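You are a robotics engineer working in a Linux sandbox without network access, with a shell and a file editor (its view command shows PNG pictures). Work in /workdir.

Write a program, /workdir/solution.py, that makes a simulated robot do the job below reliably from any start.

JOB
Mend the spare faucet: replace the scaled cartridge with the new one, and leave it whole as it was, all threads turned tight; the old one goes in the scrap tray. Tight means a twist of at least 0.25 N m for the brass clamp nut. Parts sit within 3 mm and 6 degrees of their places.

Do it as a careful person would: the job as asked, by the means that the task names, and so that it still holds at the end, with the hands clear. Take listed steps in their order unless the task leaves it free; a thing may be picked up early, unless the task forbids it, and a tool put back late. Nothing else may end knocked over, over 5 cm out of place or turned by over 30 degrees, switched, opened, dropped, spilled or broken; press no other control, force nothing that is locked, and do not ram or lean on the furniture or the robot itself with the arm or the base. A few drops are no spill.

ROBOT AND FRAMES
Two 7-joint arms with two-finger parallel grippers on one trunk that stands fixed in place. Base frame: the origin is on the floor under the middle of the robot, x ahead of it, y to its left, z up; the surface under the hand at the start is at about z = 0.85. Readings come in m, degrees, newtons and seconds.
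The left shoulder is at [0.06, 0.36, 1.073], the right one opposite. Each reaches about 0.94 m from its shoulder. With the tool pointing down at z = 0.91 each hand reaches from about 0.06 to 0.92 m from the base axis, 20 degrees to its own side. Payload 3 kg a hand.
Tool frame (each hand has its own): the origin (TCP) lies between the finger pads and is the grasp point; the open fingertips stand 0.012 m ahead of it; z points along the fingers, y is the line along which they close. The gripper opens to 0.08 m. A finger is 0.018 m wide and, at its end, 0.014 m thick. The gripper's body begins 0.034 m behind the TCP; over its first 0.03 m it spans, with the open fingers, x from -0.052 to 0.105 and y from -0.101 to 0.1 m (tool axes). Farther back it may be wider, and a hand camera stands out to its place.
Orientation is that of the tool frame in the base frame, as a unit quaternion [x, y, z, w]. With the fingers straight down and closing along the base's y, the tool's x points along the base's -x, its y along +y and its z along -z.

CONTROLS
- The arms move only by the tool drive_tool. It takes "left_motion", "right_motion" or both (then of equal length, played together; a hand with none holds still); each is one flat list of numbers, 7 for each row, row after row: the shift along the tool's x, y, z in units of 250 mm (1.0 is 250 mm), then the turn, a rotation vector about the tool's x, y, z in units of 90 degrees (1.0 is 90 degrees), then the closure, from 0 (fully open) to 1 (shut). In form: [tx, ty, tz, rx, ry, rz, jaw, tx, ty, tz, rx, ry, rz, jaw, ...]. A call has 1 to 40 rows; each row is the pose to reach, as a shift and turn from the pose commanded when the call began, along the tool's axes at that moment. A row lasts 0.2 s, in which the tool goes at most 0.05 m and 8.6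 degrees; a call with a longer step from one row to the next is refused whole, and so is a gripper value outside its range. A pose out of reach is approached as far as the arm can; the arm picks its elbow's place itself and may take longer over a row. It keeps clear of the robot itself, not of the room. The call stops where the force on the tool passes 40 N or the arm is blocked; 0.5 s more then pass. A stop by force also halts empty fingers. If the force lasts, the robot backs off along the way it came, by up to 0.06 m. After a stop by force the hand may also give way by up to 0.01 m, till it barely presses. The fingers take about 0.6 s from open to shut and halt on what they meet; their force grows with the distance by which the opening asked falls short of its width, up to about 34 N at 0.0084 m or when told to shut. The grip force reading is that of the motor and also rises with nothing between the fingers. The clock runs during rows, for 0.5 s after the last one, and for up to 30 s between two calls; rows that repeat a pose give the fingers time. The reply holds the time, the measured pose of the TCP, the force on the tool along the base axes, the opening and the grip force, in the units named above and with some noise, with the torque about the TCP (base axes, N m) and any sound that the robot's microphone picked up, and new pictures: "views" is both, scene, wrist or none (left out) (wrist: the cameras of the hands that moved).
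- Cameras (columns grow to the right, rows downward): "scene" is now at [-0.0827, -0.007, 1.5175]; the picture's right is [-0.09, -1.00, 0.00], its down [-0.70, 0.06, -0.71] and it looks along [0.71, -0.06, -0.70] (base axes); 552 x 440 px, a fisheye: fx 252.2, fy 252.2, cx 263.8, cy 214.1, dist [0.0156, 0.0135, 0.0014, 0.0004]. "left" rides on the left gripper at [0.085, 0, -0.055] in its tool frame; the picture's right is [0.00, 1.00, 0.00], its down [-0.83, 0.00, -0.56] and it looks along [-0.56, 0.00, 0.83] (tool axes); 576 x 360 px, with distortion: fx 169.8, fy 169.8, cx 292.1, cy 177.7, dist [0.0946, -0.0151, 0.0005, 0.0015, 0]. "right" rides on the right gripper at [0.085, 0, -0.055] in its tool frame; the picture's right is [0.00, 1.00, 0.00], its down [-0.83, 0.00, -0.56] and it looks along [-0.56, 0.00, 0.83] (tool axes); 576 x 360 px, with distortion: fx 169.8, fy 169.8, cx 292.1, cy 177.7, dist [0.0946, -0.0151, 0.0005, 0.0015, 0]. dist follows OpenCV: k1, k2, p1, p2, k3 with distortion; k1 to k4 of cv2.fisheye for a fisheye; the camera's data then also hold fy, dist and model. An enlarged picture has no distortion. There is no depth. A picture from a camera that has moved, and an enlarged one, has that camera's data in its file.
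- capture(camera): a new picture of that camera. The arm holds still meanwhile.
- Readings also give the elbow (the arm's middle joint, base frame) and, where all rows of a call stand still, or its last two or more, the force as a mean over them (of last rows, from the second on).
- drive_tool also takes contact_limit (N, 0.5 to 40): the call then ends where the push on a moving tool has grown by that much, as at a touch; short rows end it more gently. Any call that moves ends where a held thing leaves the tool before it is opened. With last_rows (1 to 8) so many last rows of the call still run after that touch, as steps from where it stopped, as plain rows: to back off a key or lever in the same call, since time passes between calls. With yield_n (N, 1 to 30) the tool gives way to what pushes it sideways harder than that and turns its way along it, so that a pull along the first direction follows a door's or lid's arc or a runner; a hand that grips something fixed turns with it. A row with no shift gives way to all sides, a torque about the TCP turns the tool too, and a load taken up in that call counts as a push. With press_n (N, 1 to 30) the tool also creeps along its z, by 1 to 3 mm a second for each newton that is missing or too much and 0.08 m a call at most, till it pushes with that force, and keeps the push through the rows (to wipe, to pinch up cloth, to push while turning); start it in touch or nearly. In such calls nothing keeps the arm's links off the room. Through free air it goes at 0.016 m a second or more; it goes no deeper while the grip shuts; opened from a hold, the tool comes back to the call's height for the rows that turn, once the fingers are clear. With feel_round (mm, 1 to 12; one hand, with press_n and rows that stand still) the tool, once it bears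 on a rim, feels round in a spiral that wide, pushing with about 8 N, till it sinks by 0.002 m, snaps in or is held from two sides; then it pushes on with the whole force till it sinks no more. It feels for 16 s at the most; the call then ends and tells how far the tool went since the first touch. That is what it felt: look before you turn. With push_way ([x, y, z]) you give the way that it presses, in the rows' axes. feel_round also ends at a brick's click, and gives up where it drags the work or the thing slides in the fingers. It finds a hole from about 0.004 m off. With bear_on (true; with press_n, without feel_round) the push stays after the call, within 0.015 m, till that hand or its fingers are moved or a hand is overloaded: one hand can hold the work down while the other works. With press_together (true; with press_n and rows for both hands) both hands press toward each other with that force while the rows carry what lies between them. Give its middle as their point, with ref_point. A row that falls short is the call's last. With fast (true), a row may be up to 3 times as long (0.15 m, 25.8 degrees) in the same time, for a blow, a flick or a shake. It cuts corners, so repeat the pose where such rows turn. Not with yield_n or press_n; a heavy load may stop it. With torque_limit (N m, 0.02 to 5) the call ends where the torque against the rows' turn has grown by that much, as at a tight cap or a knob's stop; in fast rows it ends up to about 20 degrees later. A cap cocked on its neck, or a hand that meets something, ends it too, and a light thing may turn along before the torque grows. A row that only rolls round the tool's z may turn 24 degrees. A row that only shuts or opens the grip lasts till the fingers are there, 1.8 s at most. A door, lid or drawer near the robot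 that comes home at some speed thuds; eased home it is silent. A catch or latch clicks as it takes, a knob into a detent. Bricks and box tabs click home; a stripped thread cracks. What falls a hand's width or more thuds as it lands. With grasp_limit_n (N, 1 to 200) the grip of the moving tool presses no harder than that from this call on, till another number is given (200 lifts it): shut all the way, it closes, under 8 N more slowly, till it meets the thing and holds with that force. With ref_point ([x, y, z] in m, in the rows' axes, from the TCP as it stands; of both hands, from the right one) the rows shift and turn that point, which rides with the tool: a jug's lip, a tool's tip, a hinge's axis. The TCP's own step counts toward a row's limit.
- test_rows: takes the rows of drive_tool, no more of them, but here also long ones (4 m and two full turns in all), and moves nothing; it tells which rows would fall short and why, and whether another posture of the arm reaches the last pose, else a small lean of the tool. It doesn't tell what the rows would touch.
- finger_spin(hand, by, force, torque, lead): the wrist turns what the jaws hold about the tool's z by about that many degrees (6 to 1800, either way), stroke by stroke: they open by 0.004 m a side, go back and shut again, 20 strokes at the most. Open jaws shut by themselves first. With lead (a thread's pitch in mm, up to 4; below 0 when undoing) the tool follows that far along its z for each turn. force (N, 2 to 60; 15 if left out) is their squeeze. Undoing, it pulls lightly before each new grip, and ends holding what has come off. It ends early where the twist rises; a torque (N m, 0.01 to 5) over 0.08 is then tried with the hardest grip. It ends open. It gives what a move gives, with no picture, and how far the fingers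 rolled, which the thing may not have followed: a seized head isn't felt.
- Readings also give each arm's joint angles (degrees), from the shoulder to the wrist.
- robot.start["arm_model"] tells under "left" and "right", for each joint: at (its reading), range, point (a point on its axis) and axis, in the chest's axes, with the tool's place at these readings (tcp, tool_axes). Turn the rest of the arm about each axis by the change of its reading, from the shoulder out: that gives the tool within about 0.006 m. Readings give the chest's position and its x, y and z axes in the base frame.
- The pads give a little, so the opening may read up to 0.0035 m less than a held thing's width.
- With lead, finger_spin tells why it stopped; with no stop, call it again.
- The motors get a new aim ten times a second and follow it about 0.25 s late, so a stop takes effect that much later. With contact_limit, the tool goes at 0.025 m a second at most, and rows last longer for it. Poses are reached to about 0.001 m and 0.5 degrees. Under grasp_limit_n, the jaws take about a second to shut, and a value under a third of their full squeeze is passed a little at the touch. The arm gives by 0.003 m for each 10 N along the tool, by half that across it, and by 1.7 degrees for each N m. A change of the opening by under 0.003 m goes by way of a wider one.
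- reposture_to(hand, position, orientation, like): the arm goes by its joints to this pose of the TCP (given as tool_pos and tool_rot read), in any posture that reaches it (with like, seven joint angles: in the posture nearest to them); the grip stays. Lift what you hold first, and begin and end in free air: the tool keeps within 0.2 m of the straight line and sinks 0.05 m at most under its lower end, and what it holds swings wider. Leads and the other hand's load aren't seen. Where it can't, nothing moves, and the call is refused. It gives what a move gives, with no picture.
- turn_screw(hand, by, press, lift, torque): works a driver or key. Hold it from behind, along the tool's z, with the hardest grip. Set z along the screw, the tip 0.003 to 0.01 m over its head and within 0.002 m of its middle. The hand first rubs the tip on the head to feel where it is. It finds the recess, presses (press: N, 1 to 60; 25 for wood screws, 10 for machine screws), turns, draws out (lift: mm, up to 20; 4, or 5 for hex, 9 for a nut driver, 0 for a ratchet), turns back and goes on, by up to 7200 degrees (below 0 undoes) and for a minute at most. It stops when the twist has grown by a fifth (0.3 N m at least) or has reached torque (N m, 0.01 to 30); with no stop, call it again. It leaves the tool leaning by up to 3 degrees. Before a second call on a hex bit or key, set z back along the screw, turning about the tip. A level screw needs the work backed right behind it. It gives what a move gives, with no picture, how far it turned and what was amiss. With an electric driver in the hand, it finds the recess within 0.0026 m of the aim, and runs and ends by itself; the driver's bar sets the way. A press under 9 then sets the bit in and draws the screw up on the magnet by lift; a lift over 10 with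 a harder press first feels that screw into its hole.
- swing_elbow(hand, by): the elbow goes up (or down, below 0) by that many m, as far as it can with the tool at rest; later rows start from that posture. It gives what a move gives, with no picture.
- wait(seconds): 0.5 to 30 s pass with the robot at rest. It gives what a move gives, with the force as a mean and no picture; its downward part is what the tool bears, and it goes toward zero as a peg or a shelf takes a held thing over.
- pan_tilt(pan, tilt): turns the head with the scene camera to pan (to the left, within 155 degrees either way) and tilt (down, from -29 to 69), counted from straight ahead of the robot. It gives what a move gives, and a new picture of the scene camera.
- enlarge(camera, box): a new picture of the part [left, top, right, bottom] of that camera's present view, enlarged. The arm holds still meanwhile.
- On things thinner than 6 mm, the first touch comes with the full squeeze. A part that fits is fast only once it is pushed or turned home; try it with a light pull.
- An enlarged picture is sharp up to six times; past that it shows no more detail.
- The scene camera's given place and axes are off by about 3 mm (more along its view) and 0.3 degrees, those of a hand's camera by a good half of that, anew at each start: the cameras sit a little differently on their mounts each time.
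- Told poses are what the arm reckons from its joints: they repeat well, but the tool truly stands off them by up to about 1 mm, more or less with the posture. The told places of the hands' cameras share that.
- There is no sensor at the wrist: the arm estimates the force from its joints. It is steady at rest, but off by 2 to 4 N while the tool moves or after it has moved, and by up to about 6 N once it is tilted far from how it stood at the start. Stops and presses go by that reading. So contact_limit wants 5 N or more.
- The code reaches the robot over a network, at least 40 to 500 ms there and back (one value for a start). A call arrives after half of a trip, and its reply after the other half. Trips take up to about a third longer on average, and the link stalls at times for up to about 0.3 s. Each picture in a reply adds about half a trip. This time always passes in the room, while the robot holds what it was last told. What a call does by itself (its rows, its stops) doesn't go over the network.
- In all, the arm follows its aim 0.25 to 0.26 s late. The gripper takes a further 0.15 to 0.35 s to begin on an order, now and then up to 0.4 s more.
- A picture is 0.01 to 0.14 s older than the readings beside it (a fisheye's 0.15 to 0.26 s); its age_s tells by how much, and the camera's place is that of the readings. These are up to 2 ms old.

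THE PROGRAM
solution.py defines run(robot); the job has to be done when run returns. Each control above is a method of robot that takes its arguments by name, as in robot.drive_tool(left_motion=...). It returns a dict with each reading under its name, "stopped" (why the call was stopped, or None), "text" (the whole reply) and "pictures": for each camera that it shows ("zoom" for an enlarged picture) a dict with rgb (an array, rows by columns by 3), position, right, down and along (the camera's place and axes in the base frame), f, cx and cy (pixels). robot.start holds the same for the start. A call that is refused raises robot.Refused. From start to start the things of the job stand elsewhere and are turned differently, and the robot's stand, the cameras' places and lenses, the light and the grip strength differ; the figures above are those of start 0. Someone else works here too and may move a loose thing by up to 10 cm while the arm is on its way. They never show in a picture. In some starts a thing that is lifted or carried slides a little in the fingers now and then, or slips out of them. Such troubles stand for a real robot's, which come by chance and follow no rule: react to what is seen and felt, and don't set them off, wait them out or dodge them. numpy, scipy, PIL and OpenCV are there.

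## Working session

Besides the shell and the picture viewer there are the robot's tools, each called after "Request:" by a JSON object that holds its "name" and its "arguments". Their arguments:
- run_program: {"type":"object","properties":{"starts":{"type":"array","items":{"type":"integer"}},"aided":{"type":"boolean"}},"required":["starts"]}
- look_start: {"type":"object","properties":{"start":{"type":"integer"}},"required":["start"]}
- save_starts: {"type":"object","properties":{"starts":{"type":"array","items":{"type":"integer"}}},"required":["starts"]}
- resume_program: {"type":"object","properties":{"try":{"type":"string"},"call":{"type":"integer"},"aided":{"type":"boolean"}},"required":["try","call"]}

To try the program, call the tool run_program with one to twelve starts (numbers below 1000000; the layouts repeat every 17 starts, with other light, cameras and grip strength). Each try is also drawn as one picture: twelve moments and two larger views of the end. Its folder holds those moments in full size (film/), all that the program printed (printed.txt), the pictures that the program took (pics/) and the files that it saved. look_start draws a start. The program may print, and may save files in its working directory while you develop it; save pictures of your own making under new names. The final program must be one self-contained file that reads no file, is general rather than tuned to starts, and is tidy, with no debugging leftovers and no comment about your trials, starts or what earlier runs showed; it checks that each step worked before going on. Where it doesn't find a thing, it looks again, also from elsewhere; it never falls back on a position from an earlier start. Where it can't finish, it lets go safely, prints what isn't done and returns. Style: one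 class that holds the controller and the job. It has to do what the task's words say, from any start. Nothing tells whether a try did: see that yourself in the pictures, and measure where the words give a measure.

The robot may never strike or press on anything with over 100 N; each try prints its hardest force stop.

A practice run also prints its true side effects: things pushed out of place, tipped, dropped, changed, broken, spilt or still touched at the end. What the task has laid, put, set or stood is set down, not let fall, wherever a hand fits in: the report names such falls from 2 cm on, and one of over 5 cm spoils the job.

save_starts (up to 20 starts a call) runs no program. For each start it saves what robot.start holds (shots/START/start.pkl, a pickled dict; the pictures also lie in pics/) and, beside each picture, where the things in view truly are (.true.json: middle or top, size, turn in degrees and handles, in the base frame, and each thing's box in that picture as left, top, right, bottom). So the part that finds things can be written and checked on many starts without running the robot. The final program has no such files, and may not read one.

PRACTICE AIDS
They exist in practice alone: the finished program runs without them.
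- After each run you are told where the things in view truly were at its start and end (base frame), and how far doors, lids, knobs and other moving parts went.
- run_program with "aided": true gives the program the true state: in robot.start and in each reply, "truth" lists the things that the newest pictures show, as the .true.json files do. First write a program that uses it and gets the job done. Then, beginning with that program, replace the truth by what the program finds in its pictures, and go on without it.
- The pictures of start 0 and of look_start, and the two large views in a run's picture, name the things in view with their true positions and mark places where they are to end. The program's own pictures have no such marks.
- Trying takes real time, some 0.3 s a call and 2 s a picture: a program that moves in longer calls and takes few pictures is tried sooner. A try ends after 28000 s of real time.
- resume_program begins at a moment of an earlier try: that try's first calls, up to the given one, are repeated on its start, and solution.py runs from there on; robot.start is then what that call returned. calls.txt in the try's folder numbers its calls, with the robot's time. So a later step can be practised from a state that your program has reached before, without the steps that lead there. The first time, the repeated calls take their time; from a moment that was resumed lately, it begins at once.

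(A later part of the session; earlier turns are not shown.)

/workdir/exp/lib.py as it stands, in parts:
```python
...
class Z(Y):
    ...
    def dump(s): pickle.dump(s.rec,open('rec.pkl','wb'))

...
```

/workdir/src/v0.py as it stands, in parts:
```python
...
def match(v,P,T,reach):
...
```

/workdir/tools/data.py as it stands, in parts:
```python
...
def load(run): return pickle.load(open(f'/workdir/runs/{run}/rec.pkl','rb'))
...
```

Request:
{"name": "run_program", "arguments": {"starts": [412,413,414,415,416,417,418,419,420,421,422,423]}}

```text
start 412: the program ran to its end; ended at 587 s after 271 calls; force stops 0; side effects: none; picture: runs/043_start412/film.png
truly, at the start (base frame, m): faucet body middle [0.667, 0.113, 0.907], turned -91.0 degrees; cartridge middle [0.56, 0.058, 0.88], turned 89.0 degrees; chrome cover middle [0.668, 0.15, 0.975], turned -91.0 degrees; faucet lever middle [0.667, 0.118, 1.009], turned -91.0 degrees; spare scrap top [0.72, -0.14, 0.854], turned -90.0 degrees; side plate middle [0.525, -0.18, 0.86], turned -90.0 degrees; scrap tray middle [0.72, -0.14, 0.865], turned -90.0 degrees; spares pad middle [0.49, 0.23, 0.853], turned -90.0 degrees
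truly, at the end (base frame, m): faucet body middle [0.667, 0.113, 0.907], turned -90.0 degrees; cartridge middle [0.668, 0.149, 0.977], turned 16.0 degrees; chrome cover middle [0.667, 0.149, 0.975], turned -119.0 degrees; faucet lever middle [0.667, 0.118, 1.009], turned -90.0 degrees; scaled cartridge middle [0.716, -0.141, 0.884], turned 15.0 degrees; spare scrap top [0.72, -0.14, 0.854], turned -90.0 degrees; dish rack middle [0.64, -0.58, 0.913], turned -90.0 degrees; spares pad middle [0.49, 0.23, 0.853], turned -90.0 degrees; side plate middle [0.525, -0.18, 0.86], turned -90.0 degrees
The clamp nut took a twist of 0.86 N m.
The faucet is mended.

start 413: the program ran to its end; ended at 538 s after 299 calls; force stops 0; side effects: none; picture: runs/043_start413/film.png
truly, at the start (base frame, m): faucet body middle [0.734, 0.068, 0.907], turned -77.0 degrees; cartridge middle [0.587, -0.084, 0.88], turned 96.0 degrees; chrome cover middle [0.726, 0.103, 0.975], turned -77.0 degrees; faucet lever middle [0.732, 0.073, 1.009], turned -77.0 degrees; spare scrap top [0.77, -0.24, 0.854], turned -90.0 degrees; spares pad middle [0.54, 0.13, 0.853], turned -90.0 degrees; side plate middle [0.575, -0.28, 0.86], turned -90.0 degrees
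truly, at the end (base frame, m): faucet body middle [0.733, 0.068, 0.907], turned -78.0 degrees; cartridge middle [0.726, 0.104, 0.977], turned 100.0 degrees; chrome cover middle [0.725, 0.103, 0.975], turned -89.0 degrees; faucet lever middle [0.732, 0.073, 1.009], turned -77.0 degrees; scaled cartridge middle [0.767, -0.241, 0.884], turned -141.0 degrees; spare scrap top [0.77, -0.24, 0.854], turned -90.0 degrees; side plate middle [0.575, -0.28, 0.86], turned -90.0 degrees
the clamp nut is no longer where it was; taking the step up again
The clamp nut took a twist of 0.57 N m.
The faucet is mended.

start 414: the program ran to its end; ended at 565 s after 283 calls; force stops 0; side effects: none; picture: runs/043_start414/film.png
truly, at the start (base frame, m): faucet body middle [0.691, 0.143, 0.907], turned -78.0 degrees; cartridge middle [0.552, 0.045, 0.88], turned -61.0 degrees; chrome cover middle [0.684, 0.179, 0.975], turned -78.0 degrees; faucet lever middle [0.69, 0.149, 1.009], turned -78.0 degrees; spare scrap top [0.72, -0.19, 0.854], turned -90.0 degrees; scrap tray middle [0.72, -0.19, 0.865], turned -90.0 degrees; side plate middle [0.525, -0.23, 0.86], turned -90.0 degrees; spares pad middle [0.49, 0.18, 0.853], turned -90.0 degrees; faucet leaflet middle [0.958, -0.026, 0.983], turned -86.0 degrees
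truly, at the end (base frame, m): faucet body middle [0.691, 0.143, 0.907], turned -78.0 degrees; cartridge middle [0.683, 0.179, 0.977], turned -65.0 degrees; chrome cover middle [0.683, 0.179, 0.975], turned -94.0 degrees; faucet lever middle [0.689, 0.149, 1.009], turned -78.0 degrees; scaled cartridge middle [0.72, -0.192, 0.884], turned -113.0 degrees; spare scrap top [0.72, -0.19, 0.854], turned -90.0 degrees; dish rack middle [0.64, -0.63, 0.913], turned -90.0 degrees; side plate middle [0.525, -0.23, 0.86], turned -90.0 degrees
The clamp nut took a twist of 0.53 N m.
The faucet is mended.

start 415: the program ran to its end; ended at 482 s after 259 calls; force stops 0; side effects: none; picture: runs/043_start415/film.png
truly, at the start (base frame, m): faucet body middle [0.623, 0.135, 0.907], turned -107.0 degrees; cartridge middle [0.385, 0.148, 0.886], turned -13.0 degrees; chrome cover middle [0.634, 0.17, 0.975], turned -107.0 degrees; faucet lever middle [0.625, 0.14, 1.009], turned -107.0 degrees; spare scrap top [0.67, -0.14, 0.854], turned -90.0 degrees; scrap tray middle [0.67, -0.14, 0.865], turned -90.0 degrees; side plate middle [0.475, -0.18, 0.86], turned -90.0 degrees; faucet leaflet middle [0.868, 0.037, 0.983], turned -83.0 degrees
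truly, at the end (base frame, m): faucet body middle [0.623, 0.136, 0.907], turned -108.0 degrees; cartridge middle [0.634, 0.171, 0.977], turned -50.0 degrees; chrome cover middle [0.634, 0.171, 0.975], turned -112.0 degrees; faucet lever middle [0.624, 0.141, 1.009], turned -108.0 degrees; scaled cartridge middle [0.657, -0.141, 0.884], turned 0.0 degrees; spare scrap top [0.67, -0.14, 0.854], turned -90.0 degrees; dish rack middle [0.59, -0.58, 0.913], turned -90.0 degrees; side plate middle [0.475, -0.18, 0.86], turned -90.0 degrees
The clamp nut took a twist of 0.68 N m.
The faucet is mended.

start 416: the program ran to its end; ended at 499 s after 275 calls; force stops 0; side effects: none; picture: runs/043_start416/film.png
truly, at the start (base frame, m): faucet body middle [0.582, 0.009, 0.907], turned -64.0 degrees; cartridge middle [0.332, -0.032, 0.88], turned -152.0 degrees; chrome cover middle [0.566, 0.042, 0.975], turned -64.0 degrees; faucet lever middle [0.58, 0.014, 1.009], turned -64.0 degrees; spare scrap top [0.62, -0.24, 0.854], turned -90.0 degrees; scrap tray middle [0.62, -0.24, 0.865], turned -90.0 degrees; faucet leaflet middle [0.833, -0.052, 0.983], turned -88.0 degrees
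truly, at the end (base frame, m): faucet body middle [0.582, 0.01, 0.907], turned -64.0 degrees; chrome cover middle [0.566, 0.042, 0.975], turned -48.0 degrees; faucet lever middle [0.58, 0.015, 1.009], turned -63.0 degrees; scaled cartridge middle [0.619, -0.239, 0.884], turned -3.0 degrees; spare scrap top [0.62, -0.24, 0.854], turned -90.0 degrees; side plate middle [0.425, -0.28, 0.86], turned -90.0 degrees; dish rack middle [0.54, -0.68, 0.913], turned -90.0 degrees; scrap tray middle [0.62, -0.24, 0.865], turned -90.0 degrees
The clamp nut took a twist of 0.70 N m.
The faucet is mended.

start 417: the program ran to its end; ended at 665 s after 279 calls; force stops 0; side effects: none; picture: runs/043_start417/film.png
truly, at the start (base frame, m): faucet body middle [0.594, 0.049, 0.907], turned -115.0 degrees; cartridge middle [0.318, 0.189, 0.886], turned 43.0 degrees; chrome cover middle [0.61, 0.082, 0.975], turned -115.0 degrees; faucet lever middle [0.596, 0.054, 1.009], turned -115.0 degrees; spare scrap top [0.62, -0.19, 0.854], turned -90.0 degrees; side plate middle [0.425, -0.23, 0.86], turned -90.0 degrees; scrap tray middle [0.62, -0.19, 0.865], turned -90.0 degrees; spares pad middle [0.368, 0.186, 0.853], turned -88.0 degrees
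truly, at the end (base frame, m): faucet body middle [0.594, 0.049, 0.907], turned -116.0 degrees; cartridge middle [0.61, 0.082, 0.977], turned 5.0 degrees; chrome cover middle [0.609, 0.082, 0.975], turned -130.0 degrees; faucet lever middle [0.596, 0.054, 1.009], turned -115.0 degrees; scaled cartridge middle [0.604, -0.193, 0.884], turned -10.0 degrees; spare scrap top [0.62, -0.19, 0.854], turned -90.0 degrees; dish rack middle [0.54, -0.63, 0.913], turned -90.0 degrees; side plate middle [0.425, -0.23, 0.86], turned -90.0 degrees
the lever slipped out of the fingers; taking the step up again
The clamp nut took a twist of 0.68 N m.
The faucet is mended.

start 418: the program ran to its end; ended at 567 s after 308 calls; force stops 0; side effects: none; picture: runs/043_start418/film.png
truly, at the start (base frame, m): faucet body middle [0.738, -0.005, 0.907], turned -63.0 degrees; cartridge middle [0.623, 0.22, 0.88], turned 57.0 degrees; chrome cover middle [0.721, 0.027, 0.975], turned -63.0 degrees; faucet lever middle [0.735, -0.001, 1.009], turned -63.0 degrees; spare scrap top [0.77, -0.24, 0.854], turned -90.0 degrees; side plate middle [0.575, -0.28, 0.86], turned -90.0 degrees; scrap tray middle [0.77, -0.24, 0.865], turned -90.0 degrees; spares pad middle [0.54, 0.13, 0.853], turned -90.0 degrees
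truly, at the end (base frame, m): faucet body middle [0.737, -0.005, 0.907], turned -63.0 degrees; cartridge middle [0.721, 0.027, 0.977], turned 49.0 degrees; chrome cover middle [0.72, 0.027, 0.975], turned -85.0 degrees; faucet lever middle [0.735, 0.0, 1.009], turned -63.0 degrees; scaled cartridge middle [0.77, -0.242, 0.884], turned -84.0 degrees; spare scrap top [0.77, -0.24, 0.854], turned -90.0 degrees; side plate middle [0.575, -0.28, 0.86], turned -90.0 degrees
the lever slipped out of the fingers; taking the step up again
The clamp nut took a twist of 0.60 N m.
The faucet is mended.

start 419: the program ran to its end; ended at 506 s after 291 calls; force stops 0; side effects: none; picture: runs/043_start419/film.png
truly, at the start (base frame, m): faucet body middle [0.771, 0.221, 0.907], turned -84.0 degrees; cartridge middle [0.528, 0.361, 0.88], turned -80.0 degrees; chrome cover middle [0.767, 0.257, 0.975], turned -84.0 degrees; faucet lever middle [0.77, 0.226, 1.009], turned -84.0 degrees; spare scrap top [0.82, -0.09, 0.854], turned -90.0 degrees; side plate middle [0.625, -0.13, 0.86], turned -90.0 degrees; scrap tray middle [0.82, -0.09, 0.865], turned -90.0 degrees; spares pad middle [0.59, 0.28, 0.853], turned -90.0 degrees
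truly, at the end (base frame, m): faucet body middle [0.77, 0.221, 0.907], turned -84.0 degrees; cartridge middle [0.766, 0.257, 0.977], turned -119.0 degrees; chrome cover middle [0.766, 0.257, 0.975], turned -84.0 degrees; faucet lever middle [0.769, 0.226, 1.009], turned -84.0 degrees; scaled cartridge middle [0.788, -0.088, 0.884], turned -153.0 degrees; spare scrap top [0.82, -0.09, 0.854], turned -90.0 degrees; spares pad middle [0.59, 0.28, 0.853], turned -90.0 degrees; dish rack middle [0.74, -0.53, 0.913], turned -90.0 degrees
the clamp nut is no longer where it was; taking the step up again
The clamp nut took a twist of 0.68 N m.
The faucet is mended.

start 420: the program ran to its end; ended at 497 s after 264 calls; force stops 0; side effects: none; picture: runs/043_start420/film.png
truly, at the start (base frame, m): faucet body middle [0.567, 0.167, 0.907], turned -91.0 degrees; cartridge middle [0.426, 0.197, 0.886], turned -169.0 degrees; chrome cover middle [0.568, 0.203, 0.975], turned -91.0 degrees; faucet lever middle [0.568, 0.172, 1.009], turned -91.0 degrees; spare scrap top [0.62, -0.09, 0.854], turned -90.0 degrees; scrap tray middle [0.62, -0.09, 0.865], turned -90.0 degrees; side plate middle [0.425, -0.13, 0.86], turned -90.0 degrees
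truly, at the end (base frame, m): faucet body middle [0.567, 0.167, 0.907], turned -92.0 degrees; cartridge middle [0.568, 0.204, 0.977], turned 165.0 degrees; chrome cover middle [0.568, 0.203, 0.975], turned -136.0 degrees; faucet lever middle [0.568, 0.172, 1.009], turned -91.0 degrees; scaled cartridge middle [0.619, -0.091, 0.884], turned -139.0 degrees; spare scrap top [0.62, -0.09, 0.854], turned -90.0 degrees; dish rack middle [0.54, -0.53, 0.913], turned -90.0 degrees
the clamp nut is no longer where it was; taking the step up again
The clamp nut took a twist of 0.65 N m.
The faucet is mended.

start 421: the program ran to its end; ended at 527 s after 300 calls; force stops 0; side effects: none; picture: runs/043_start421/film.png
truly, at the start (base frame, m): faucet body middle [0.672, 0.083, 0.907], turned -93.0 degrees; cartridge middle [0.419, 0.01, 0.88], turned -131.0 degrees; chrome cover middle [0.674, 0.119, 0.975], turned -93.0 degrees; faucet lever middle [0.673, 0.088, 1.009], turned -93.0 degrees; spare scrap top [0.67, -0.24, 0.854], turned -90.0 degrees; scrap tray middle [0.67, -0.24, 0.865], turned -90.0 degrees; spares pad middle [0.44, 0.13, 0.853], turned -90.0 degrees; side plate middle [0.475, -0.28, 0.86], turned -90.0 degrees
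truly, at the end (base frame, m): faucet body middle [0.672, 0.082, 0.907], turned -92.0 degrees; cartridge middle [0.673, 0.119, 0.977], turned -127.0 degrees; chrome cover middle [0.674, 0.119, 0.975], turned -79.0 degrees; faucet lever middle [0.672, 0.088, 1.009], turned -93.0 degrees; scaled cartridge middle [0.671, -0.24, 0.884], turned -40.0 degrees; spare scrap top [0.67, -0.24, 0.854], turned -90.0 degrees; side plate middle [0.475, -0.28, 0.86], turned -90.0 degrees; dish rack middle [0.59, -0.68, 0.913], turned -90.0 degrees
the clamp nut slipped out of the fingers; taking the step up again
The clamp nut took a twist of 0.84 N m.
The faucet is mended.

start 422: the program ran to its end; ended at 507 s after 281 calls; force stops 0; side effects: none; picture: runs/043_start422/film.png
truly, at the start (base frame, m): faucet body middle [0.638, 0.103, 0.907], turned -82.0 degrees; cartridge middle [0.465, 0.066, 0.88], turned 143.0 degrees; chrome cover middle [0.633, 0.139, 0.975], turned -82.0 degrees; faucet lever middle [0.637, 0.108, 1.009], turned -82.0 degrees; spare scrap top [0.67, -0.19, 0.854], turned -90.0 degrees; scrap tray middle [0.67, -0.19, 0.865], turned -90.0 degrees; faucet leaflet middle [0.854, -0.083, 0.983], turned -87.0 degrees; side plate middle [0.475, -0.23, 0.86], turned -90.0 degrees; spares pad middle [0.44, 0.18, 0.853], turned -90.0 degrees
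truly, at the end (base frame, m): faucet body middle [0.637, 0.103, 0.907], turned -83.0 degrees; cartridge middle [0.634, 0.14, 0.977], turned 141.0 degrees; chrome cover middle [0.633, 0.14, 0.975], turned -84.0 degrees; faucet lever middle [0.637, 0.109, 1.009], turned -83.0 degrees; scaled cartridge middle [0.669, -0.192, 0.884], turned -121.0 degrees; spare scrap top [0.67, -0.19, 0.854], turned -90.0 degrees; dish rack middle [0.59, -0.63, 0.913], turned -90.0 degrees; side plate middle [0.475, -0.23, 0.86], turned -90.0 degrees
The clamp nut took a twist of 0.57 N m.
The faucet is mended.

start 423: the program ran to its end; ended at 459 s after 261 calls; force stops 0; side effects: none; picture: runs/043_start423/film.png
truly, at the start (base frame, m): faucet body middle [0.628, 0.126, 0.907], turned -71.0 degrees; cartridge middle [0.432, 0.034, 0.88], turned 57.0 degrees; chrome cover middle [0.616, 0.161, 0.975], turned -71.0 degrees; faucet lever middle [0.626, 0.131, 1.009], turned -71.0 degrees; spare scrap top [0.67, -0.19, 0.854], turned -90.0 degrees; scrap tray middle [0.67, -0.19, 0.865], turned -90.0 degrees; side plate middle [0.475, -0.23, 0.86], turned -90.0 degrees
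truly, at the end (base frame, m): faucet body middle [0.627, 0.126, 0.907], turned -71.0 degrees; cartridge middle [0.616, 0.161, 0.977], turned 74.0 degrees; chrome cover middle [0.616, 0.161, 0.975], turned -90.0 degrees; faucet lever middle [0.626, 0.132, 1.009], turned -71.0 degrees; scaled cartridge middle [0.643, -0.145, 0.884], turned 174.0 degrees; spare scrap top [0.67, -0.19, 0.854], turned -90.0 degrees; dish rack middle [0.59, -0.63, 0.913], turned -90.0 degrees; side plate middle [0.475, -0.23, 0.86], turned -90.0 degrees
The clamp nut took a twist of 0.63 N m.
The faucet is mended.
```

View /workdir/runs/043_start423/film.png

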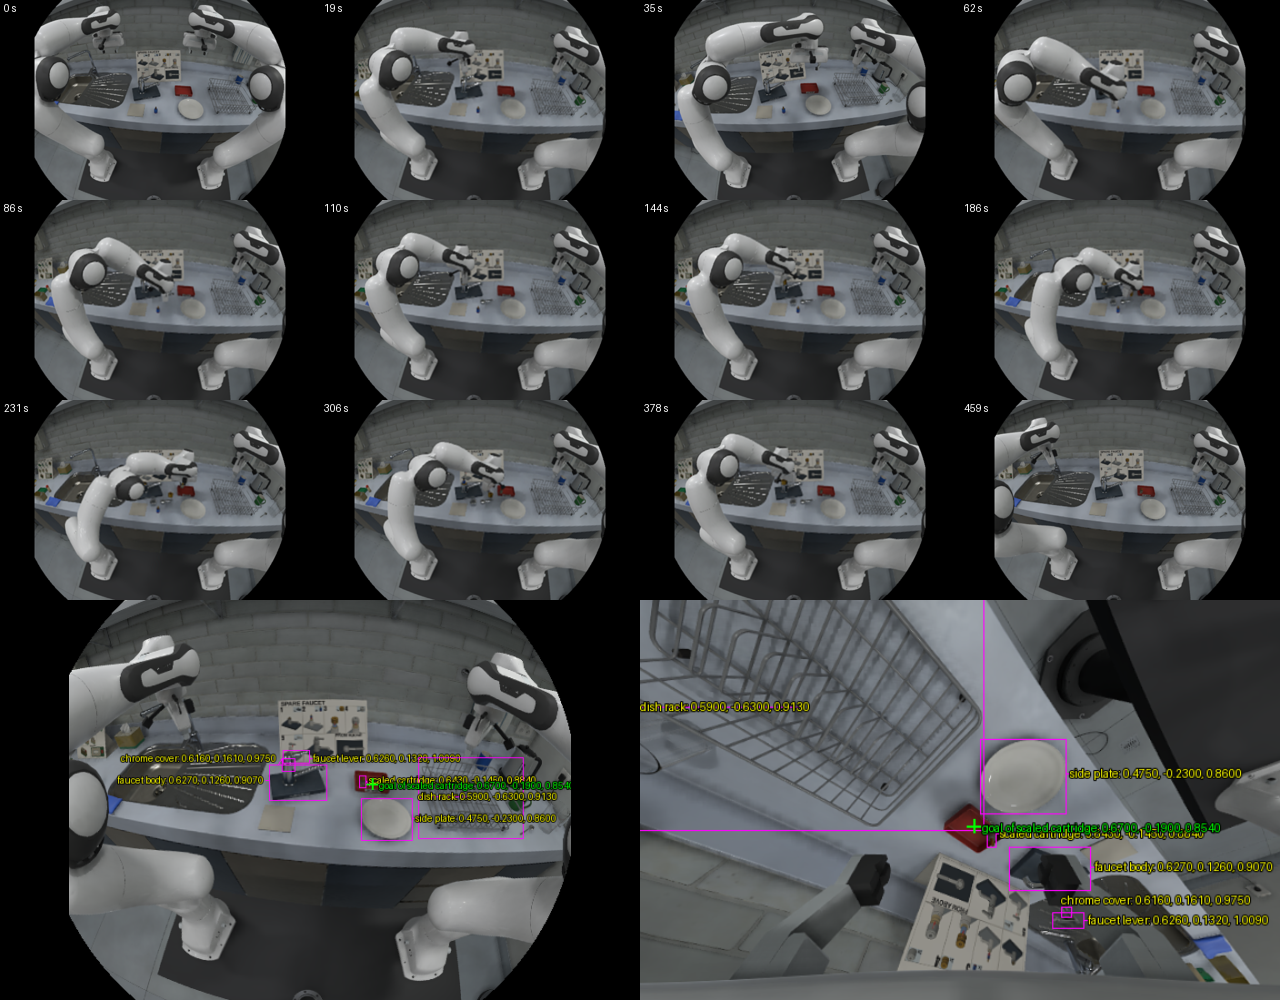

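View /workdir/runs/043_start416/film.png

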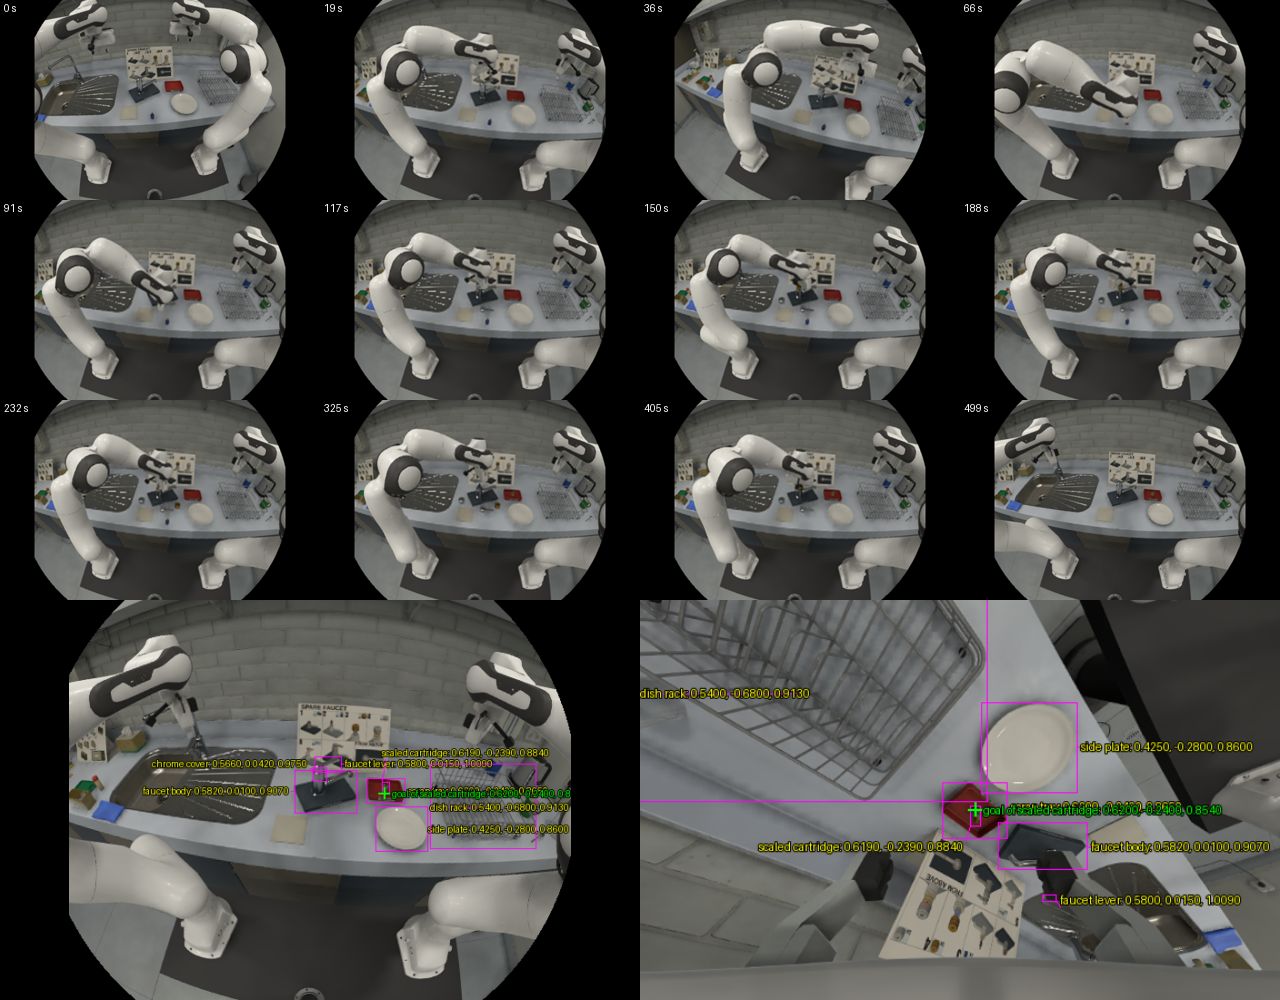

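```bash
cd /workdir; ls runs/043_start416 runs/043_start416/pics | head -20; ls runs/043_start416/pics | wc -l; ls runs/043_start416/pics | tail -40; cat tools/mk.sh; cat tools/mont.py
```

```text
runs/043_start416:
calls.txt
film
film.png
pics
printed.txt
solution.py

runs/043_start416/pics:
000_left.json
000_left.png
000_right.json
000_right.png
000_scene.json
000_scene.png
004_scene.json
004_scene.png
005_zoom.json
005_zoom.png
006_zoom.json
154
212_zoom.json
212_zoom.png
214_zoom.json
214_zoom.png
217_zoom.json
217_zoom.png
223_zoom.json
223_zoom.png
225_zoom.json
225_zoom.png
226_zoom.json
226_zoom.png
263_zoom.json
263_zoom.png
265_zoom.json
265_zoom.png
268_zoom.json
268_zoom.png
276_zoom.json
276_zoom.png
278_zoom.json
278_zoom.png
279_zoom.json
279_zoom.png
291_zoom.json
291_zoom.png
293_zoom.json
293_zoom.png
296_zoom.json
296_zoom.png
301_zoom.json
301_zoom.png
303_zoom.json
303_zoom.png
304_zoom.json
304_zoom.png
313_zoom.json
313_zoom.png
315_zoom.json
315_zoom.png
#!/bin/bash
# mk.sh final | mk.sh [exp.py]
cd /workdir
if [ "$1" = final ]; then cat src/a_head.py src/b_vision.py src/c_class.py > solution.py; else cat src/a_head.py src/b_vision.py src/c_class.py src/dev.py $1 > solution.py; fi
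python3 -c "import solution" && python3 -m pyflakes solution.py 2>/dev/null | head; rm -rf __pycache__
import sys, cv2, numpy as np
def mont(files, out, cols=2, scale=1.0, label=True, rot=False):
    ims=[cv2.imread(f) if isinstance(f,str) else f for f in files]
    if rot: ims=[cv2.rotate(i,cv2.ROTATE_180) for i in ims]
    ims=[cv2.resize(i,None,fx=scale,fy=scale,interpolation=cv2.INTER_AREA if scale<1 else cv2.INTER_CUBIC) for i in ims]
    h=max(i.shape[0] for i in ims); w=max(i.shape[1] for i in ims)
    rows=(len(ims)+cols-1)//cols
    M=np.zeros((rows*h,cols*w,3),np.uint8)
    for k,i in enumerate(ims):
        r,c=divmod(k,cols); M[r*h:r*h+i.shape[0],c*w:c*w+i.shape[1]]=i
        if label and isinstance(files[k],str): cv2.putText(M,files[k].split('/')[-1][:-4],(c*w+3,r*h+14),0,0.45,(0,255,255),1)
    cv2.imwrite(out,M)
if __name__=='__main__':
    mont(sys.argv[4:],sys.argv[1],int(sys.argv[2]),float(sys.argv[3]))
```

```bash
cd /workdir && python3 - <<'E'
import json,glob,numpy as np
for f in sorted(glob.glob('shots/0/**/*.true.json',recursive=True))[:1]:
    d=json.load(open(f))
    for t in (d if isinstance(d,list) else d.get('things',d)):
        if 'scrap' in str(t): print(t)
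def near(run,pt):
    out=[]
    for f in sorted(glob.glob(f'runs/{run}/pics/*_zoom.json')):
        c=json.load(open(f)); v=np.array(pt)-c['position']; d=np.linalg.norm(v)
        if d<0.35 and v@np.array(c['along'])/d>0.97: out.append(f[:-5].split('/')[-1])
    return out
print(near('043_start423',[0.643,-0.145,0.884]))
print(near('043_start416',[0.566,0.042,0.98]))
E
```

```text
{'name': 'spare scrap', 'top': [0.77, -0.24, 0.854], 'size': [0.144, 0.104], 'yaw': -90.0}
['038_zoom', '141_zoom', '160_zoom', '168_zoom', '175_zoom', '177_zoom']
['006_zoom', '008_zoom', '011_zoom', '013_zoom', '016_zoom', '019_zoom', '035_zoom', '045_zoom', '053_zoom', '055_zoom', '064_zoom', '076_zoom', '078_zoom', '087_zoom', '098_zoom', '100_zoom', '131_zoom', '146_zoom', '149_zoom', '157_zoom', '200_zoom', '201_zoom', '212_zoom', '214_zoom', '225_zoom', '226_zoom', '263_zoom', '265_zoom', '278_zoom', '279_zoom', '291_zoom', '293_zoom', '303_zoom', '304_zoom', '313_zoom', '315_zoom']
```

```bash
cd /workdir && a=runs/043_start423/pics; b=runs/043_start416/pics; python3 tools/mont.py v/a.png 3 0.55 $a/175_zoom.png $a/177_zoom.png $b/146_zoom.png $b/200_zoom.png $b/212_zoom.png $b/263_zoom.png $b/291_zoom.png $b/313_zoom.png $b/315_zoom.png
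```

```text
(no output)
```

View /workdir/v/a.png

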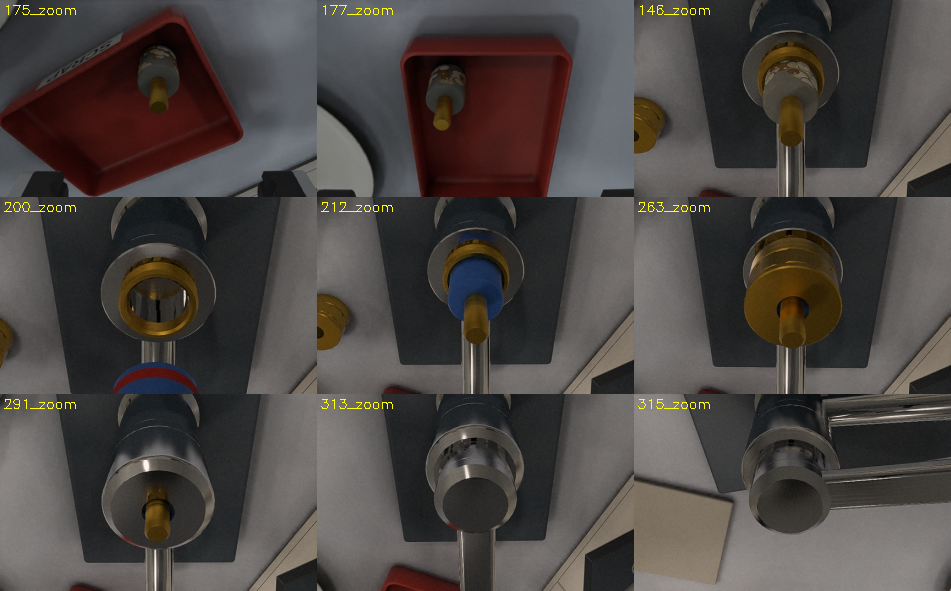

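```bash
cd /workdir && tail -c 120 src/b_vision.py | cat -A | tail -3; head -3 src/c_class.py | cat -A; python3 - <<'E'
b=open('src/b_vision.py').read().rstrip('\n')+'\n\n\n'
c=open('src/c_class.py').read().lstrip('\n')
open('src/b_vision.py','w').write(b); open('src/c_class.py','w').write(c)
E
tools/mk.sh final; diff good_042.py.txt solution.py; python3 - <<'E'
import re,ast
s=open('/workdir/solution.py').read()
print('same code:', ast.dump(ast.parse(s))==ast.dump(ast.parse(open('/workdir/good_042.py.txt').read())))
L=s.split('\n')
print('spacing:',[i+1 for i,l in enumerate(L) if re.match(r'(def|class) ',l) and (L[i-1] or L[i-2] or not L[i-3])])
print('trailing:',[i+1 for i,l in enumerate(L) if l!=l.rstrip()])
E
grep -nE "truth|open\(|pickle|imwrite|TODO|debug|trial|sleep" solution.py
```

```text
7)))$
    return (cv2.distanceTransform(1 - covered, cv2.DIST_L2, 5).clip(0, 250) - np.cumsum(covered, 0, float)) * CELL$
$
def grasps(name, pose):$
    """The grips and tool poses that may suit a loose part, each with the angle by which the fingers close askew."""$
559a560
> 
same code: True
spacing: []
trailing: []
```

Request:
{"name": "run_program", "arguments": {"starts": [5001,12346,27183,31416,48012,60221,77777,123457,299792,524288,662607,999983]}}

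```text
start 5001: the program ran to its end; ended at 429 s after 250 calls; force stops 0; side effects: none; picture: runs/044_start5001/film.png
truly, at the start (base frame, m): faucet body middle [0.654, 0.175, 0.907], turned -96.0 degrees; cartridge middle [0.524, 0.14, 0.88], turned -133.0 degrees; chrome cover middle [0.658, 0.211, 0.975], turned -96.0 degrees; faucet lever middle [0.655, 0.18, 1.009], turned -96.0 degrees; spare scrap top [0.67, -0.14, 0.854], turned -90.0 degrees; side plate middle [0.475, -0.18, 0.86], turned -90.0 degrees; scrap tray middle [0.67, -0.14, 0.865], turned -90.0 degrees; faucet leaflet middle [0.857, 0.044, 0.983], turned -88.0 degrees; spares pad middle [0.44, 0.23, 0.853], turned -90.0 degrees
truly, at the end (base frame, m): faucet body middle [0.654, 0.175, 0.907], turned -96.0 degrees; cartridge middle [0.657, 0.212, 0.977], turned -165.0 degrees; chrome cover middle [0.657, 0.212, 0.975], turned 138.0 degrees; faucet lever middle [0.655, 0.18, 1.009], turned -95.0 degrees; scaled cartridge middle [0.657, -0.126, 0.884], turned -160.0 degrees; spare scrap top [0.67, -0.14, 0.854], turned -90.0 degrees; dish rack middle [0.59, -0.58, 0.913], turned -90.0 degrees; spares pad middle [0.44, 0.23, 0.853], turned -90.0 degrees; side plate middle [0.475, -0.18, 0.86], turned -90.0 degrees
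The clamp nut took a twist of 0.66 N m.
The faucet is mended.

start 12346: the program ran to its end; ended at 1405 s after 494 calls; force stops 0; side effects: none; picture: runs/044_start12346/film.png
truly, at the start (base frame, m): faucet body middle [0.667, 0.113, 0.907], turned -91.0 degrees; cartridge middle [0.56, 0.058, 0.88], turned 89.0 degrees; chrome cover middle [0.668, 0.15, 0.975], turned -91.0 degrees; faucet lever middle [0.667, 0.118, 1.009], turned -91.0 degrees; spare scrap top [0.72, -0.14, 0.854], turned -90.0 degrees; spares pad middle [0.49, 0.23, 0.853], turned -90.0 degrees; side plate middle [0.525, -0.18, 0.86], turned -90.0 degrees; scrap tray middle [0.72, -0.14, 0.865], turned -90.0 degrees
truly, at the end (base frame, m): faucet body middle [0.667, 0.113, 0.907], turned -91.0 degrees; cartridge middle [0.668, 0.149, 0.977], turned 19.0 degrees; chrome cover middle [0.667, 0.15, 0.975], turned -121.0 degrees; faucet lever middle [0.667, 0.118, 1.009], turned -91.0 degrees; scaled cartridge middle [0.716, -0.142, 0.884], turned 3.0 degrees; spare scrap top [0.72, -0.14, 0.854], turned -90.0 degrees; dish rack middle [0.64, -0.58, 0.913], turned -90.0 degrees; spares pad middle [0.49, 0.23, 0.853], turned -90.0 degrees; side plate middle [0.525, -0.18, 0.86], turned -90.0 degrees
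The clamp nut took a twist of 0.62 N m.
the lever slipped out of the fingers; taking the step up again
the lever slipped out of the fingers; taking the step up again
The faucet is mended.

start 27183: the program ran to its end; ended at 539 s after 300 calls; force stops 0; side effects: none; picture: runs/044_start27183/film.png
truly, at the start (base frame, m): faucet body middle [0.704, 0.053, 0.907], turned -93.0 degrees; cartridge middle [0.46, 0.06, 0.862], turned -74.0 degrees; chrome cover middle [0.706, 0.09, 0.975], turned -93.0 degrees; faucet lever middle [0.704, 0.059, 1.009], turned -93.0 degrees; spare scrap top [0.77, -0.24, 0.854], turned -90.0 degrees; spares pad middle [0.536, 0.127, 0.853], turned -75.0 degrees; side plate middle [0.575, -0.28, 0.86], turned -90.0 degrees
truly, at the end (base frame, m): faucet body middle [0.704, 0.054, 0.907], turned -94.0 degrees; cartridge middle [0.707, 0.09, 0.977], turned 108.0 degrees; chrome cover middle [0.706, 0.09, 0.975], turned -132.0 degrees; faucet lever middle [0.704, 0.059, 1.009], turned -94.0 degrees; scaled cartridge middle [0.769, -0.241, 0.884], turned 6.0 degrees; spare scrap top [0.77, -0.24, 0.854], turned -90.0 degrees; side plate middle [0.575, -0.28, 0.86], turned -90.0 degrees
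the left hand fell short of its aim; taking the step up again
The clamp nut took a twist of 0.93 N m.
The faucet is mended.

start 31416: the program ran to its end; ended at 641 s after 304 calls; force stops 0; side effects: none; picture: runs/044_start31416/film.png
truly, at the start (base frame, m): faucet body middle [0.704, 0.053, 0.907], turned -93.0 degrees; cartridge middle [0.46, 0.059, 0.862], turned -74.0 degrees; chrome cover middle [0.706, 0.09, 0.975], turned -93.0 degrees; faucet lever middle [0.704, 0.059, 1.009], turned -93.0 degrees; spare scrap top [0.77, -0.24, 0.854], turned -90.0 degrees; side plate middle [0.575, -0.28, 0.86], turned -90.0 degrees; scrap tray middle [0.77, -0.24, 0.865], turned -90.0 degrees; spares pad middle [0.536, 0.127, 0.853], turned -75.0 degrees
truly, at the end (base frame, m): faucet body middle [0.704, 0.054, 0.907], turned -94.0 degrees; cartridge middle [0.706, 0.09, 0.977], turned 98.0 degrees; chrome cover middle [0.706, 0.09, 0.975], turned -105.0 degrees; faucet lever middle [0.704, 0.059, 1.009], turned -94.0 degrees; scaled cartridge middle [0.767, -0.242, 0.884], turned -130.0 degrees; spare scrap top [0.77, -0.24, 0.854], turned -90.0 degrees; side plate middle [0.575, -0.28, 0.86], turned -90.0 degrees
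The clamp nut took a twist of 0.74 N m.
The faucet is mended.

start 48012: the program ran to its end; ended at 678 s after 374 calls; force stops 0; side effects: none; picture: runs/044_start48012/film.png
truly, at the start (base frame, m): faucet body middle [0.667, 0.113, 0.907], turned -91.0 degrees; cartridge middle [0.56, 0.058, 0.88], turned 89.0 degrees; chrome cover middle [0.668, 0.15, 0.975], turned -91.0 degrees; faucet lever middle [0.667, 0.118, 1.009], turned -91.0 degrees; spare scrap top [0.72, -0.14, 0.854], turned -90.0 degrees; spares pad middle [0.49, 0.23, 0.853], turned -90.0 degrees; side plate middle [0.525, -0.18, 0.86], turned -90.0 degrees; scrap tray middle [0.72, -0.14, 0.865], turned -90.0 degrees
truly, at the end (base frame, m): faucet body middle [0.663, 0.098, 0.907], turned -88.0 degrees; cartridge middle [0.661, 0.135, 0.977], turned 9.0 degrees; chrome cover middle [0.662, 0.135, 0.975], turned -130.0 degrees; faucet lever middle [0.663, 0.103, 1.009], turned -88.0 degrees; scaled cartridge middle [0.723, -0.136, 0.884], turned -123.0 degrees; spare scrap top [0.72, -0.14, 0.854], turned -90.0 degrees; dish rack middle [0.64, -0.58, 0.913], turned -90.0 degrees; spares pad middle [0.49, 0.23, 0.853], turned -90.0 degrees; side plate middle [0.525, -0.18, 0.86], turned -90.0 degrees
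the scaled cartridge is no longer where it was; taking the step up again
The clamp nut took a twist of 0.65 N m.
The faucet is mended.

start 60221: the program ran to its end; ended at 447 s after 254 calls; force stops 0; side effects: none; picture: runs/044_start60221/film.png
truly, at the start (base frame, m): faucet body middle [0.623, 0.135, 0.907], turned -107.0 degrees; cartridge middle [0.385, 0.148, 0.886], turned -13.0 degrees; chrome cover middle [0.634, 0.17, 0.975], turned -107.0 degrees; faucet lever middle [0.625, 0.14, 1.009], turned -107.0 degrees; spare scrap top [0.67, -0.14, 0.854], turned -90.0 degrees; side plate middle [0.475, -0.18, 0.86], turned -90.0 degrees; spares pad middle [0.436, 0.151, 0.853], turned -84.0 degrees; scrap tray middle [0.67, -0.14, 0.865], turned -90.0 degrees
truly, at the end (base frame, m): faucet body middle [0.623, 0.136, 0.907], turned -108.0 degrees; cartridge middle [0.635, 0.17, 0.977], turned -50.0 degrees; chrome cover middle [0.634, 0.171, 0.975], turned -147.0 degrees; faucet lever middle [0.625, 0.141, 1.009], turned -107.0 degrees; scaled cartridge middle [0.656, -0.142, 0.884], turned 0.0 degrees; spare scrap top [0.67, -0.14, 0.854], turned -90.0 degrees; dish rack middle [0.59, -0.58, 0.913], turned -90.0 degrees; side plate middle [0.475, -0.18, 0.86], turned -90.0 degrees
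The clamp nut took a twist of 0.59 N m.
The faucet is mended.

start 77777: the program ran to its end; ended at 490 s after 284 calls; force stops 0; side effects: none; picture: runs/044_start77777/film.png
truly, at the start (base frame, m): faucet body middle [0.616, 0.058, 0.907], turned -105.0 degrees; cartridge middle [0.472, -0.066, 0.88], turned -41.0 degrees; chrome cover middle [0.626, 0.093, 0.975], turned -105.0 degrees; faucet lever middle [0.618, 0.063, 1.009], turned -105.0 degrees; spare scrap top [0.67, -0.24, 0.854], turned -90.0 degrees; side plate middle [0.475, -0.28, 0.86], turned -90.0 degrees; scrap tray middle [0.67, -0.24, 0.865], turned -90.0 degrees; spares pad middle [0.44, 0.13, 0.853], turned -90.0 degrees
truly, at the end (base frame, m): faucet body middle [0.617, 0.058, 0.907], turned -104.0 degrees; cartridge middle [0.626, 0.093, 0.977], turned -93.0 degrees; chrome cover middle [0.626, 0.094, 0.975], turned -106.0 degrees; faucet lever middle [0.618, 0.063, 1.009], turned -104.0 degrees; scaled cartridge middle [0.668, -0.242, 0.884], turned -145.0 degrees; spare scrap top [0.67, -0.24, 0.854], turned -90.0 degrees; side plate middle [0.475, -0.28, 0.86], turned -90.0 degrees; dish rack middle [0.59, -0.68, 0.913], turned -90.0 degrees
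The clamp nut took a twist of 0.75 N m.
The faucet is mended.

start 123457: the program ran to its end; ended at 511 s after 287 calls; force stops 0; side effects: none; picture: runs/044_start123457/film.png
truly, at the start (base frame, m): faucet body middle [0.654, 0.175, 0.907], turned -96.0 degrees; cartridge middle [0.524, 0.14, 0.88], turned -133.0 degrees; chrome cover middle [0.658, 0.212, 0.975], turned -96.0 degrees; faucet lever middle [0.655, 0.18, 1.009], turned -96.0 degrees; spare scrap top [0.67, -0.14, 0.854], turned -90.0 degrees; spares pad middle [0.44, 0.23, 0.853], turned -90.0 degrees; side plate middle [0.475, -0.18, 0.86], turned -90.0 degrees; scrap tray middle [0.67, -0.14, 0.865], turned -90.0 degrees
truly, at the end (base frame, m): faucet body middle [0.654, 0.175, 0.907], turned -96.0 degrees; cartridge middle [0.657, 0.212, 0.977], turned -152.0 degrees; chrome cover middle [0.658, 0.212, 0.975], turned -91.0 degrees; faucet lever middle [0.655, 0.18, 1.009], turned -95.0 degrees; scaled cartridge middle [0.656, -0.142, 0.884], turned 0.0 degrees; spare scrap top [0.67, -0.14, 0.854], turned -90.0 degrees; dish rack middle [0.59, -0.58, 0.913], turned -90.0 degrees; spares pad middle [0.44, 0.23, 0.853], turned -90.0 degrees; side plate middle [0.475, -0.18, 0.86], turned -90.0 degrees
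the lever slipped out of the fingers; taking the step up again
The clamp nut took a twist of 0.72 N m.
The faucet is mended.

start 299792: the program ran to its end; ended at 474 s after 272 calls; force stops 0; side effects: none; picture: runs/044_start299792/film.png
truly, at the start (base frame, m): faucet body middle [0.638, 0.103, 0.907], turned -82.0 degrees; cartridge middle [0.465, 0.066, 0.88], turned 143.0 degrees; chrome cover middle [0.633, 0.139, 0.975], turned -82.0 degrees; faucet lever middle [0.637, 0.108, 1.009], turned -82.0 degrees; spare scrap top [0.67, -0.19, 0.854], turned -90.0 degrees; spares pad middle [0.44, 0.18, 0.853], turned -90.0 degrees; side plate middle [0.475, -0.23, 0.86], turned -90.0 degrees; scrap tray middle [0.67, -0.19, 0.865], turned -90.0 degrees
truly, at the end (base frame, m): faucet body middle [0.637, 0.104, 0.907], turned -82.0 degrees; cartridge middle [0.633, 0.141, 0.977], turned 154.0 degrees; chrome cover middle [0.632, 0.141, 0.975], turned -84.0 degrees; faucet lever middle [0.637, 0.11, 1.009], turned -82.0 degrees; scaled cartridge middle [0.67, -0.19, 0.884], turned -124.0 degrees; spare scrap top [0.67, -0.19, 0.854], turned -90.0 degrees; dish rack middle [0.59, -0.63, 0.913], turned -90.0 degrees; side plate middle [0.475, -0.23, 0.86], turned -90.0 degrees
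The clamp nut took a twist of 0.64 N m.
The faucet is mended.

start 524288: the program ran to its end; ended at 453 s after 275 calls; force stops 0; side effects: none; picture: runs/044_start524288/film.png
truly, at the start (base frame, m): faucet body middle [0.582, 0.009, 0.907], turned -64.0 degrees; cartridge middle [0.332, -0.032, 0.88], turned -152.0 degrees; chrome cover middle [0.566, 0.042, 0.975], turned -64.0 degrees; faucet lever middle [0.58, 0.014, 1.009], turned -64.0 degrees; spare scrap top [0.62, -0.24, 0.854], turned -90.0 degrees; spares pad middle [0.39, 0.13, 0.853], turned -90.0 degrees; side plate middle [0.425, -0.28, 0.86], turned -90.0 degrees; scrap tray middle [0.62, -0.24, 0.865], turned -90.0 degrees
truly, at the end (base frame, m): faucet body middle [0.581, 0.01, 0.907], turned -65.0 degrees; cartridge middle [0.566, 0.043, 0.977], turned -122.0 degrees; chrome cover middle [0.565, 0.043, 0.975], turned -41.0 degrees; faucet lever middle [0.579, 0.015, 1.009], turned -64.0 degrees; scaled cartridge middle [0.618, -0.242, 0.884], turned -21.0 degrees; spare scrap top [0.62, -0.24, 0.854], turned -90.0 degrees; side plate middle [0.425, -0.28, 0.86], turned -90.0 degrees; dish rack middle [0.54, -0.68, 0.913], turned -90.0 degrees; scrap tray middle [0.62, -0.24, 0.865], turned -90.0 degrees
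The clamp nut took a twist of 0.65 N m.
The faucet is mended.

start 662607: the program ran to its end; ended at 495 s after 280 calls; force stops 0; side effects: none; picture: runs/044_start662607/film.png
truly, at the start (base frame, m): faucet body middle [0.628, 0.126, 0.907], turned -71.0 degrees; cartridge middle [0.432, 0.034, 0.88], turned 57.0 degrees; chrome cover middle [0.616, 0.161, 0.975], turned -71.0 degrees; faucet lever middle [0.626, 0.131, 1.009], turned -71.0 degrees; spare scrap top [0.67, -0.19, 0.854], turned -90.0 degrees; side plate middle [0.475, -0.23, 0.86], turned -90.0 degrees; scrap tray middle [0.67, -0.19, 0.865], turned -90.0 degrees; spares pad middle [0.44, 0.18, 0.853], turned -90.0 degrees
truly, at the end (base frame, m): faucet body middle [0.627, 0.127, 0.907], turned -71.0 degrees; cartridge middle [0.616, 0.161, 0.977], turned 65.0 degrees; chrome cover middle [0.616, 0.161, 0.975], turned -87.0 degrees; faucet lever middle [0.626, 0.132, 1.009], turned -71.0 degrees; scaled cartridge middle [0.669, -0.188, 0.884], turned -31.0 degrees; spare scrap top [0.67, -0.19, 0.854], turned -90.0 degrees; dish rack middle [0.59, -0.63, 0.913], turned -90.0 degrees; side plate middle [0.475, -0.23, 0.86], turned -90.0 degrees
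The clamp nut took a twist of 0.66 N m.
The faucet is mended.

start 999983: the program ran to its end; ended at 481 s after 264 calls; force stops 0; side effects: none; picture: runs/044_start999983/film.png
truly, at the start (base frame, m): faucet body middle [0.594, 0.049, 0.907], turned -115.0 degrees; cartridge middle [0.318, 0.189, 0.886], turned 43.0 degrees; chrome cover middle [0.61, 0.082, 0.975], turned -115.0 degrees; faucet lever middle [0.596, 0.054, 1.009], turned -115.0 degrees; spare scrap top [0.62, -0.19, 0.854], turned -90.0 degrees; scrap tray middle [0.62, -0.19, 0.865], turned -90.0 degrees; side plate middle [0.425, -0.23, 0.86], turned -90.0 degrees; spares pad middle [0.368, 0.186, 0.853], turned -88.0 degrees; faucet leaflet middle [0.834, -0.087, 0.983], turned -86.0 degrees
truly, at the end (base frame, m): faucet body middle [0.593, 0.05, 0.907], turned -115.0 degrees; cartridge middle [0.609, 0.084, 0.977], turned -7.0 degrees; chrome cover middle [0.609, 0.083, 0.975], turned -106.0 degrees; faucet lever middle [0.596, 0.055, 1.009], turned -115.0 degrees; scaled cartridge middle [0.604, -0.192, 0.884], turned -160.0 degrees; spare scrap top [0.62, -0.19, 0.854], turned -90.0 degrees; dish rack middle [0.54, -0.63, 0.913], turned -90.0 degrees; side plate middle [0.425, -0.23, 0.86], turned -90.0 degrees
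The clamp nut took a twist of 0.66 N m.
The faucet is mended.
```

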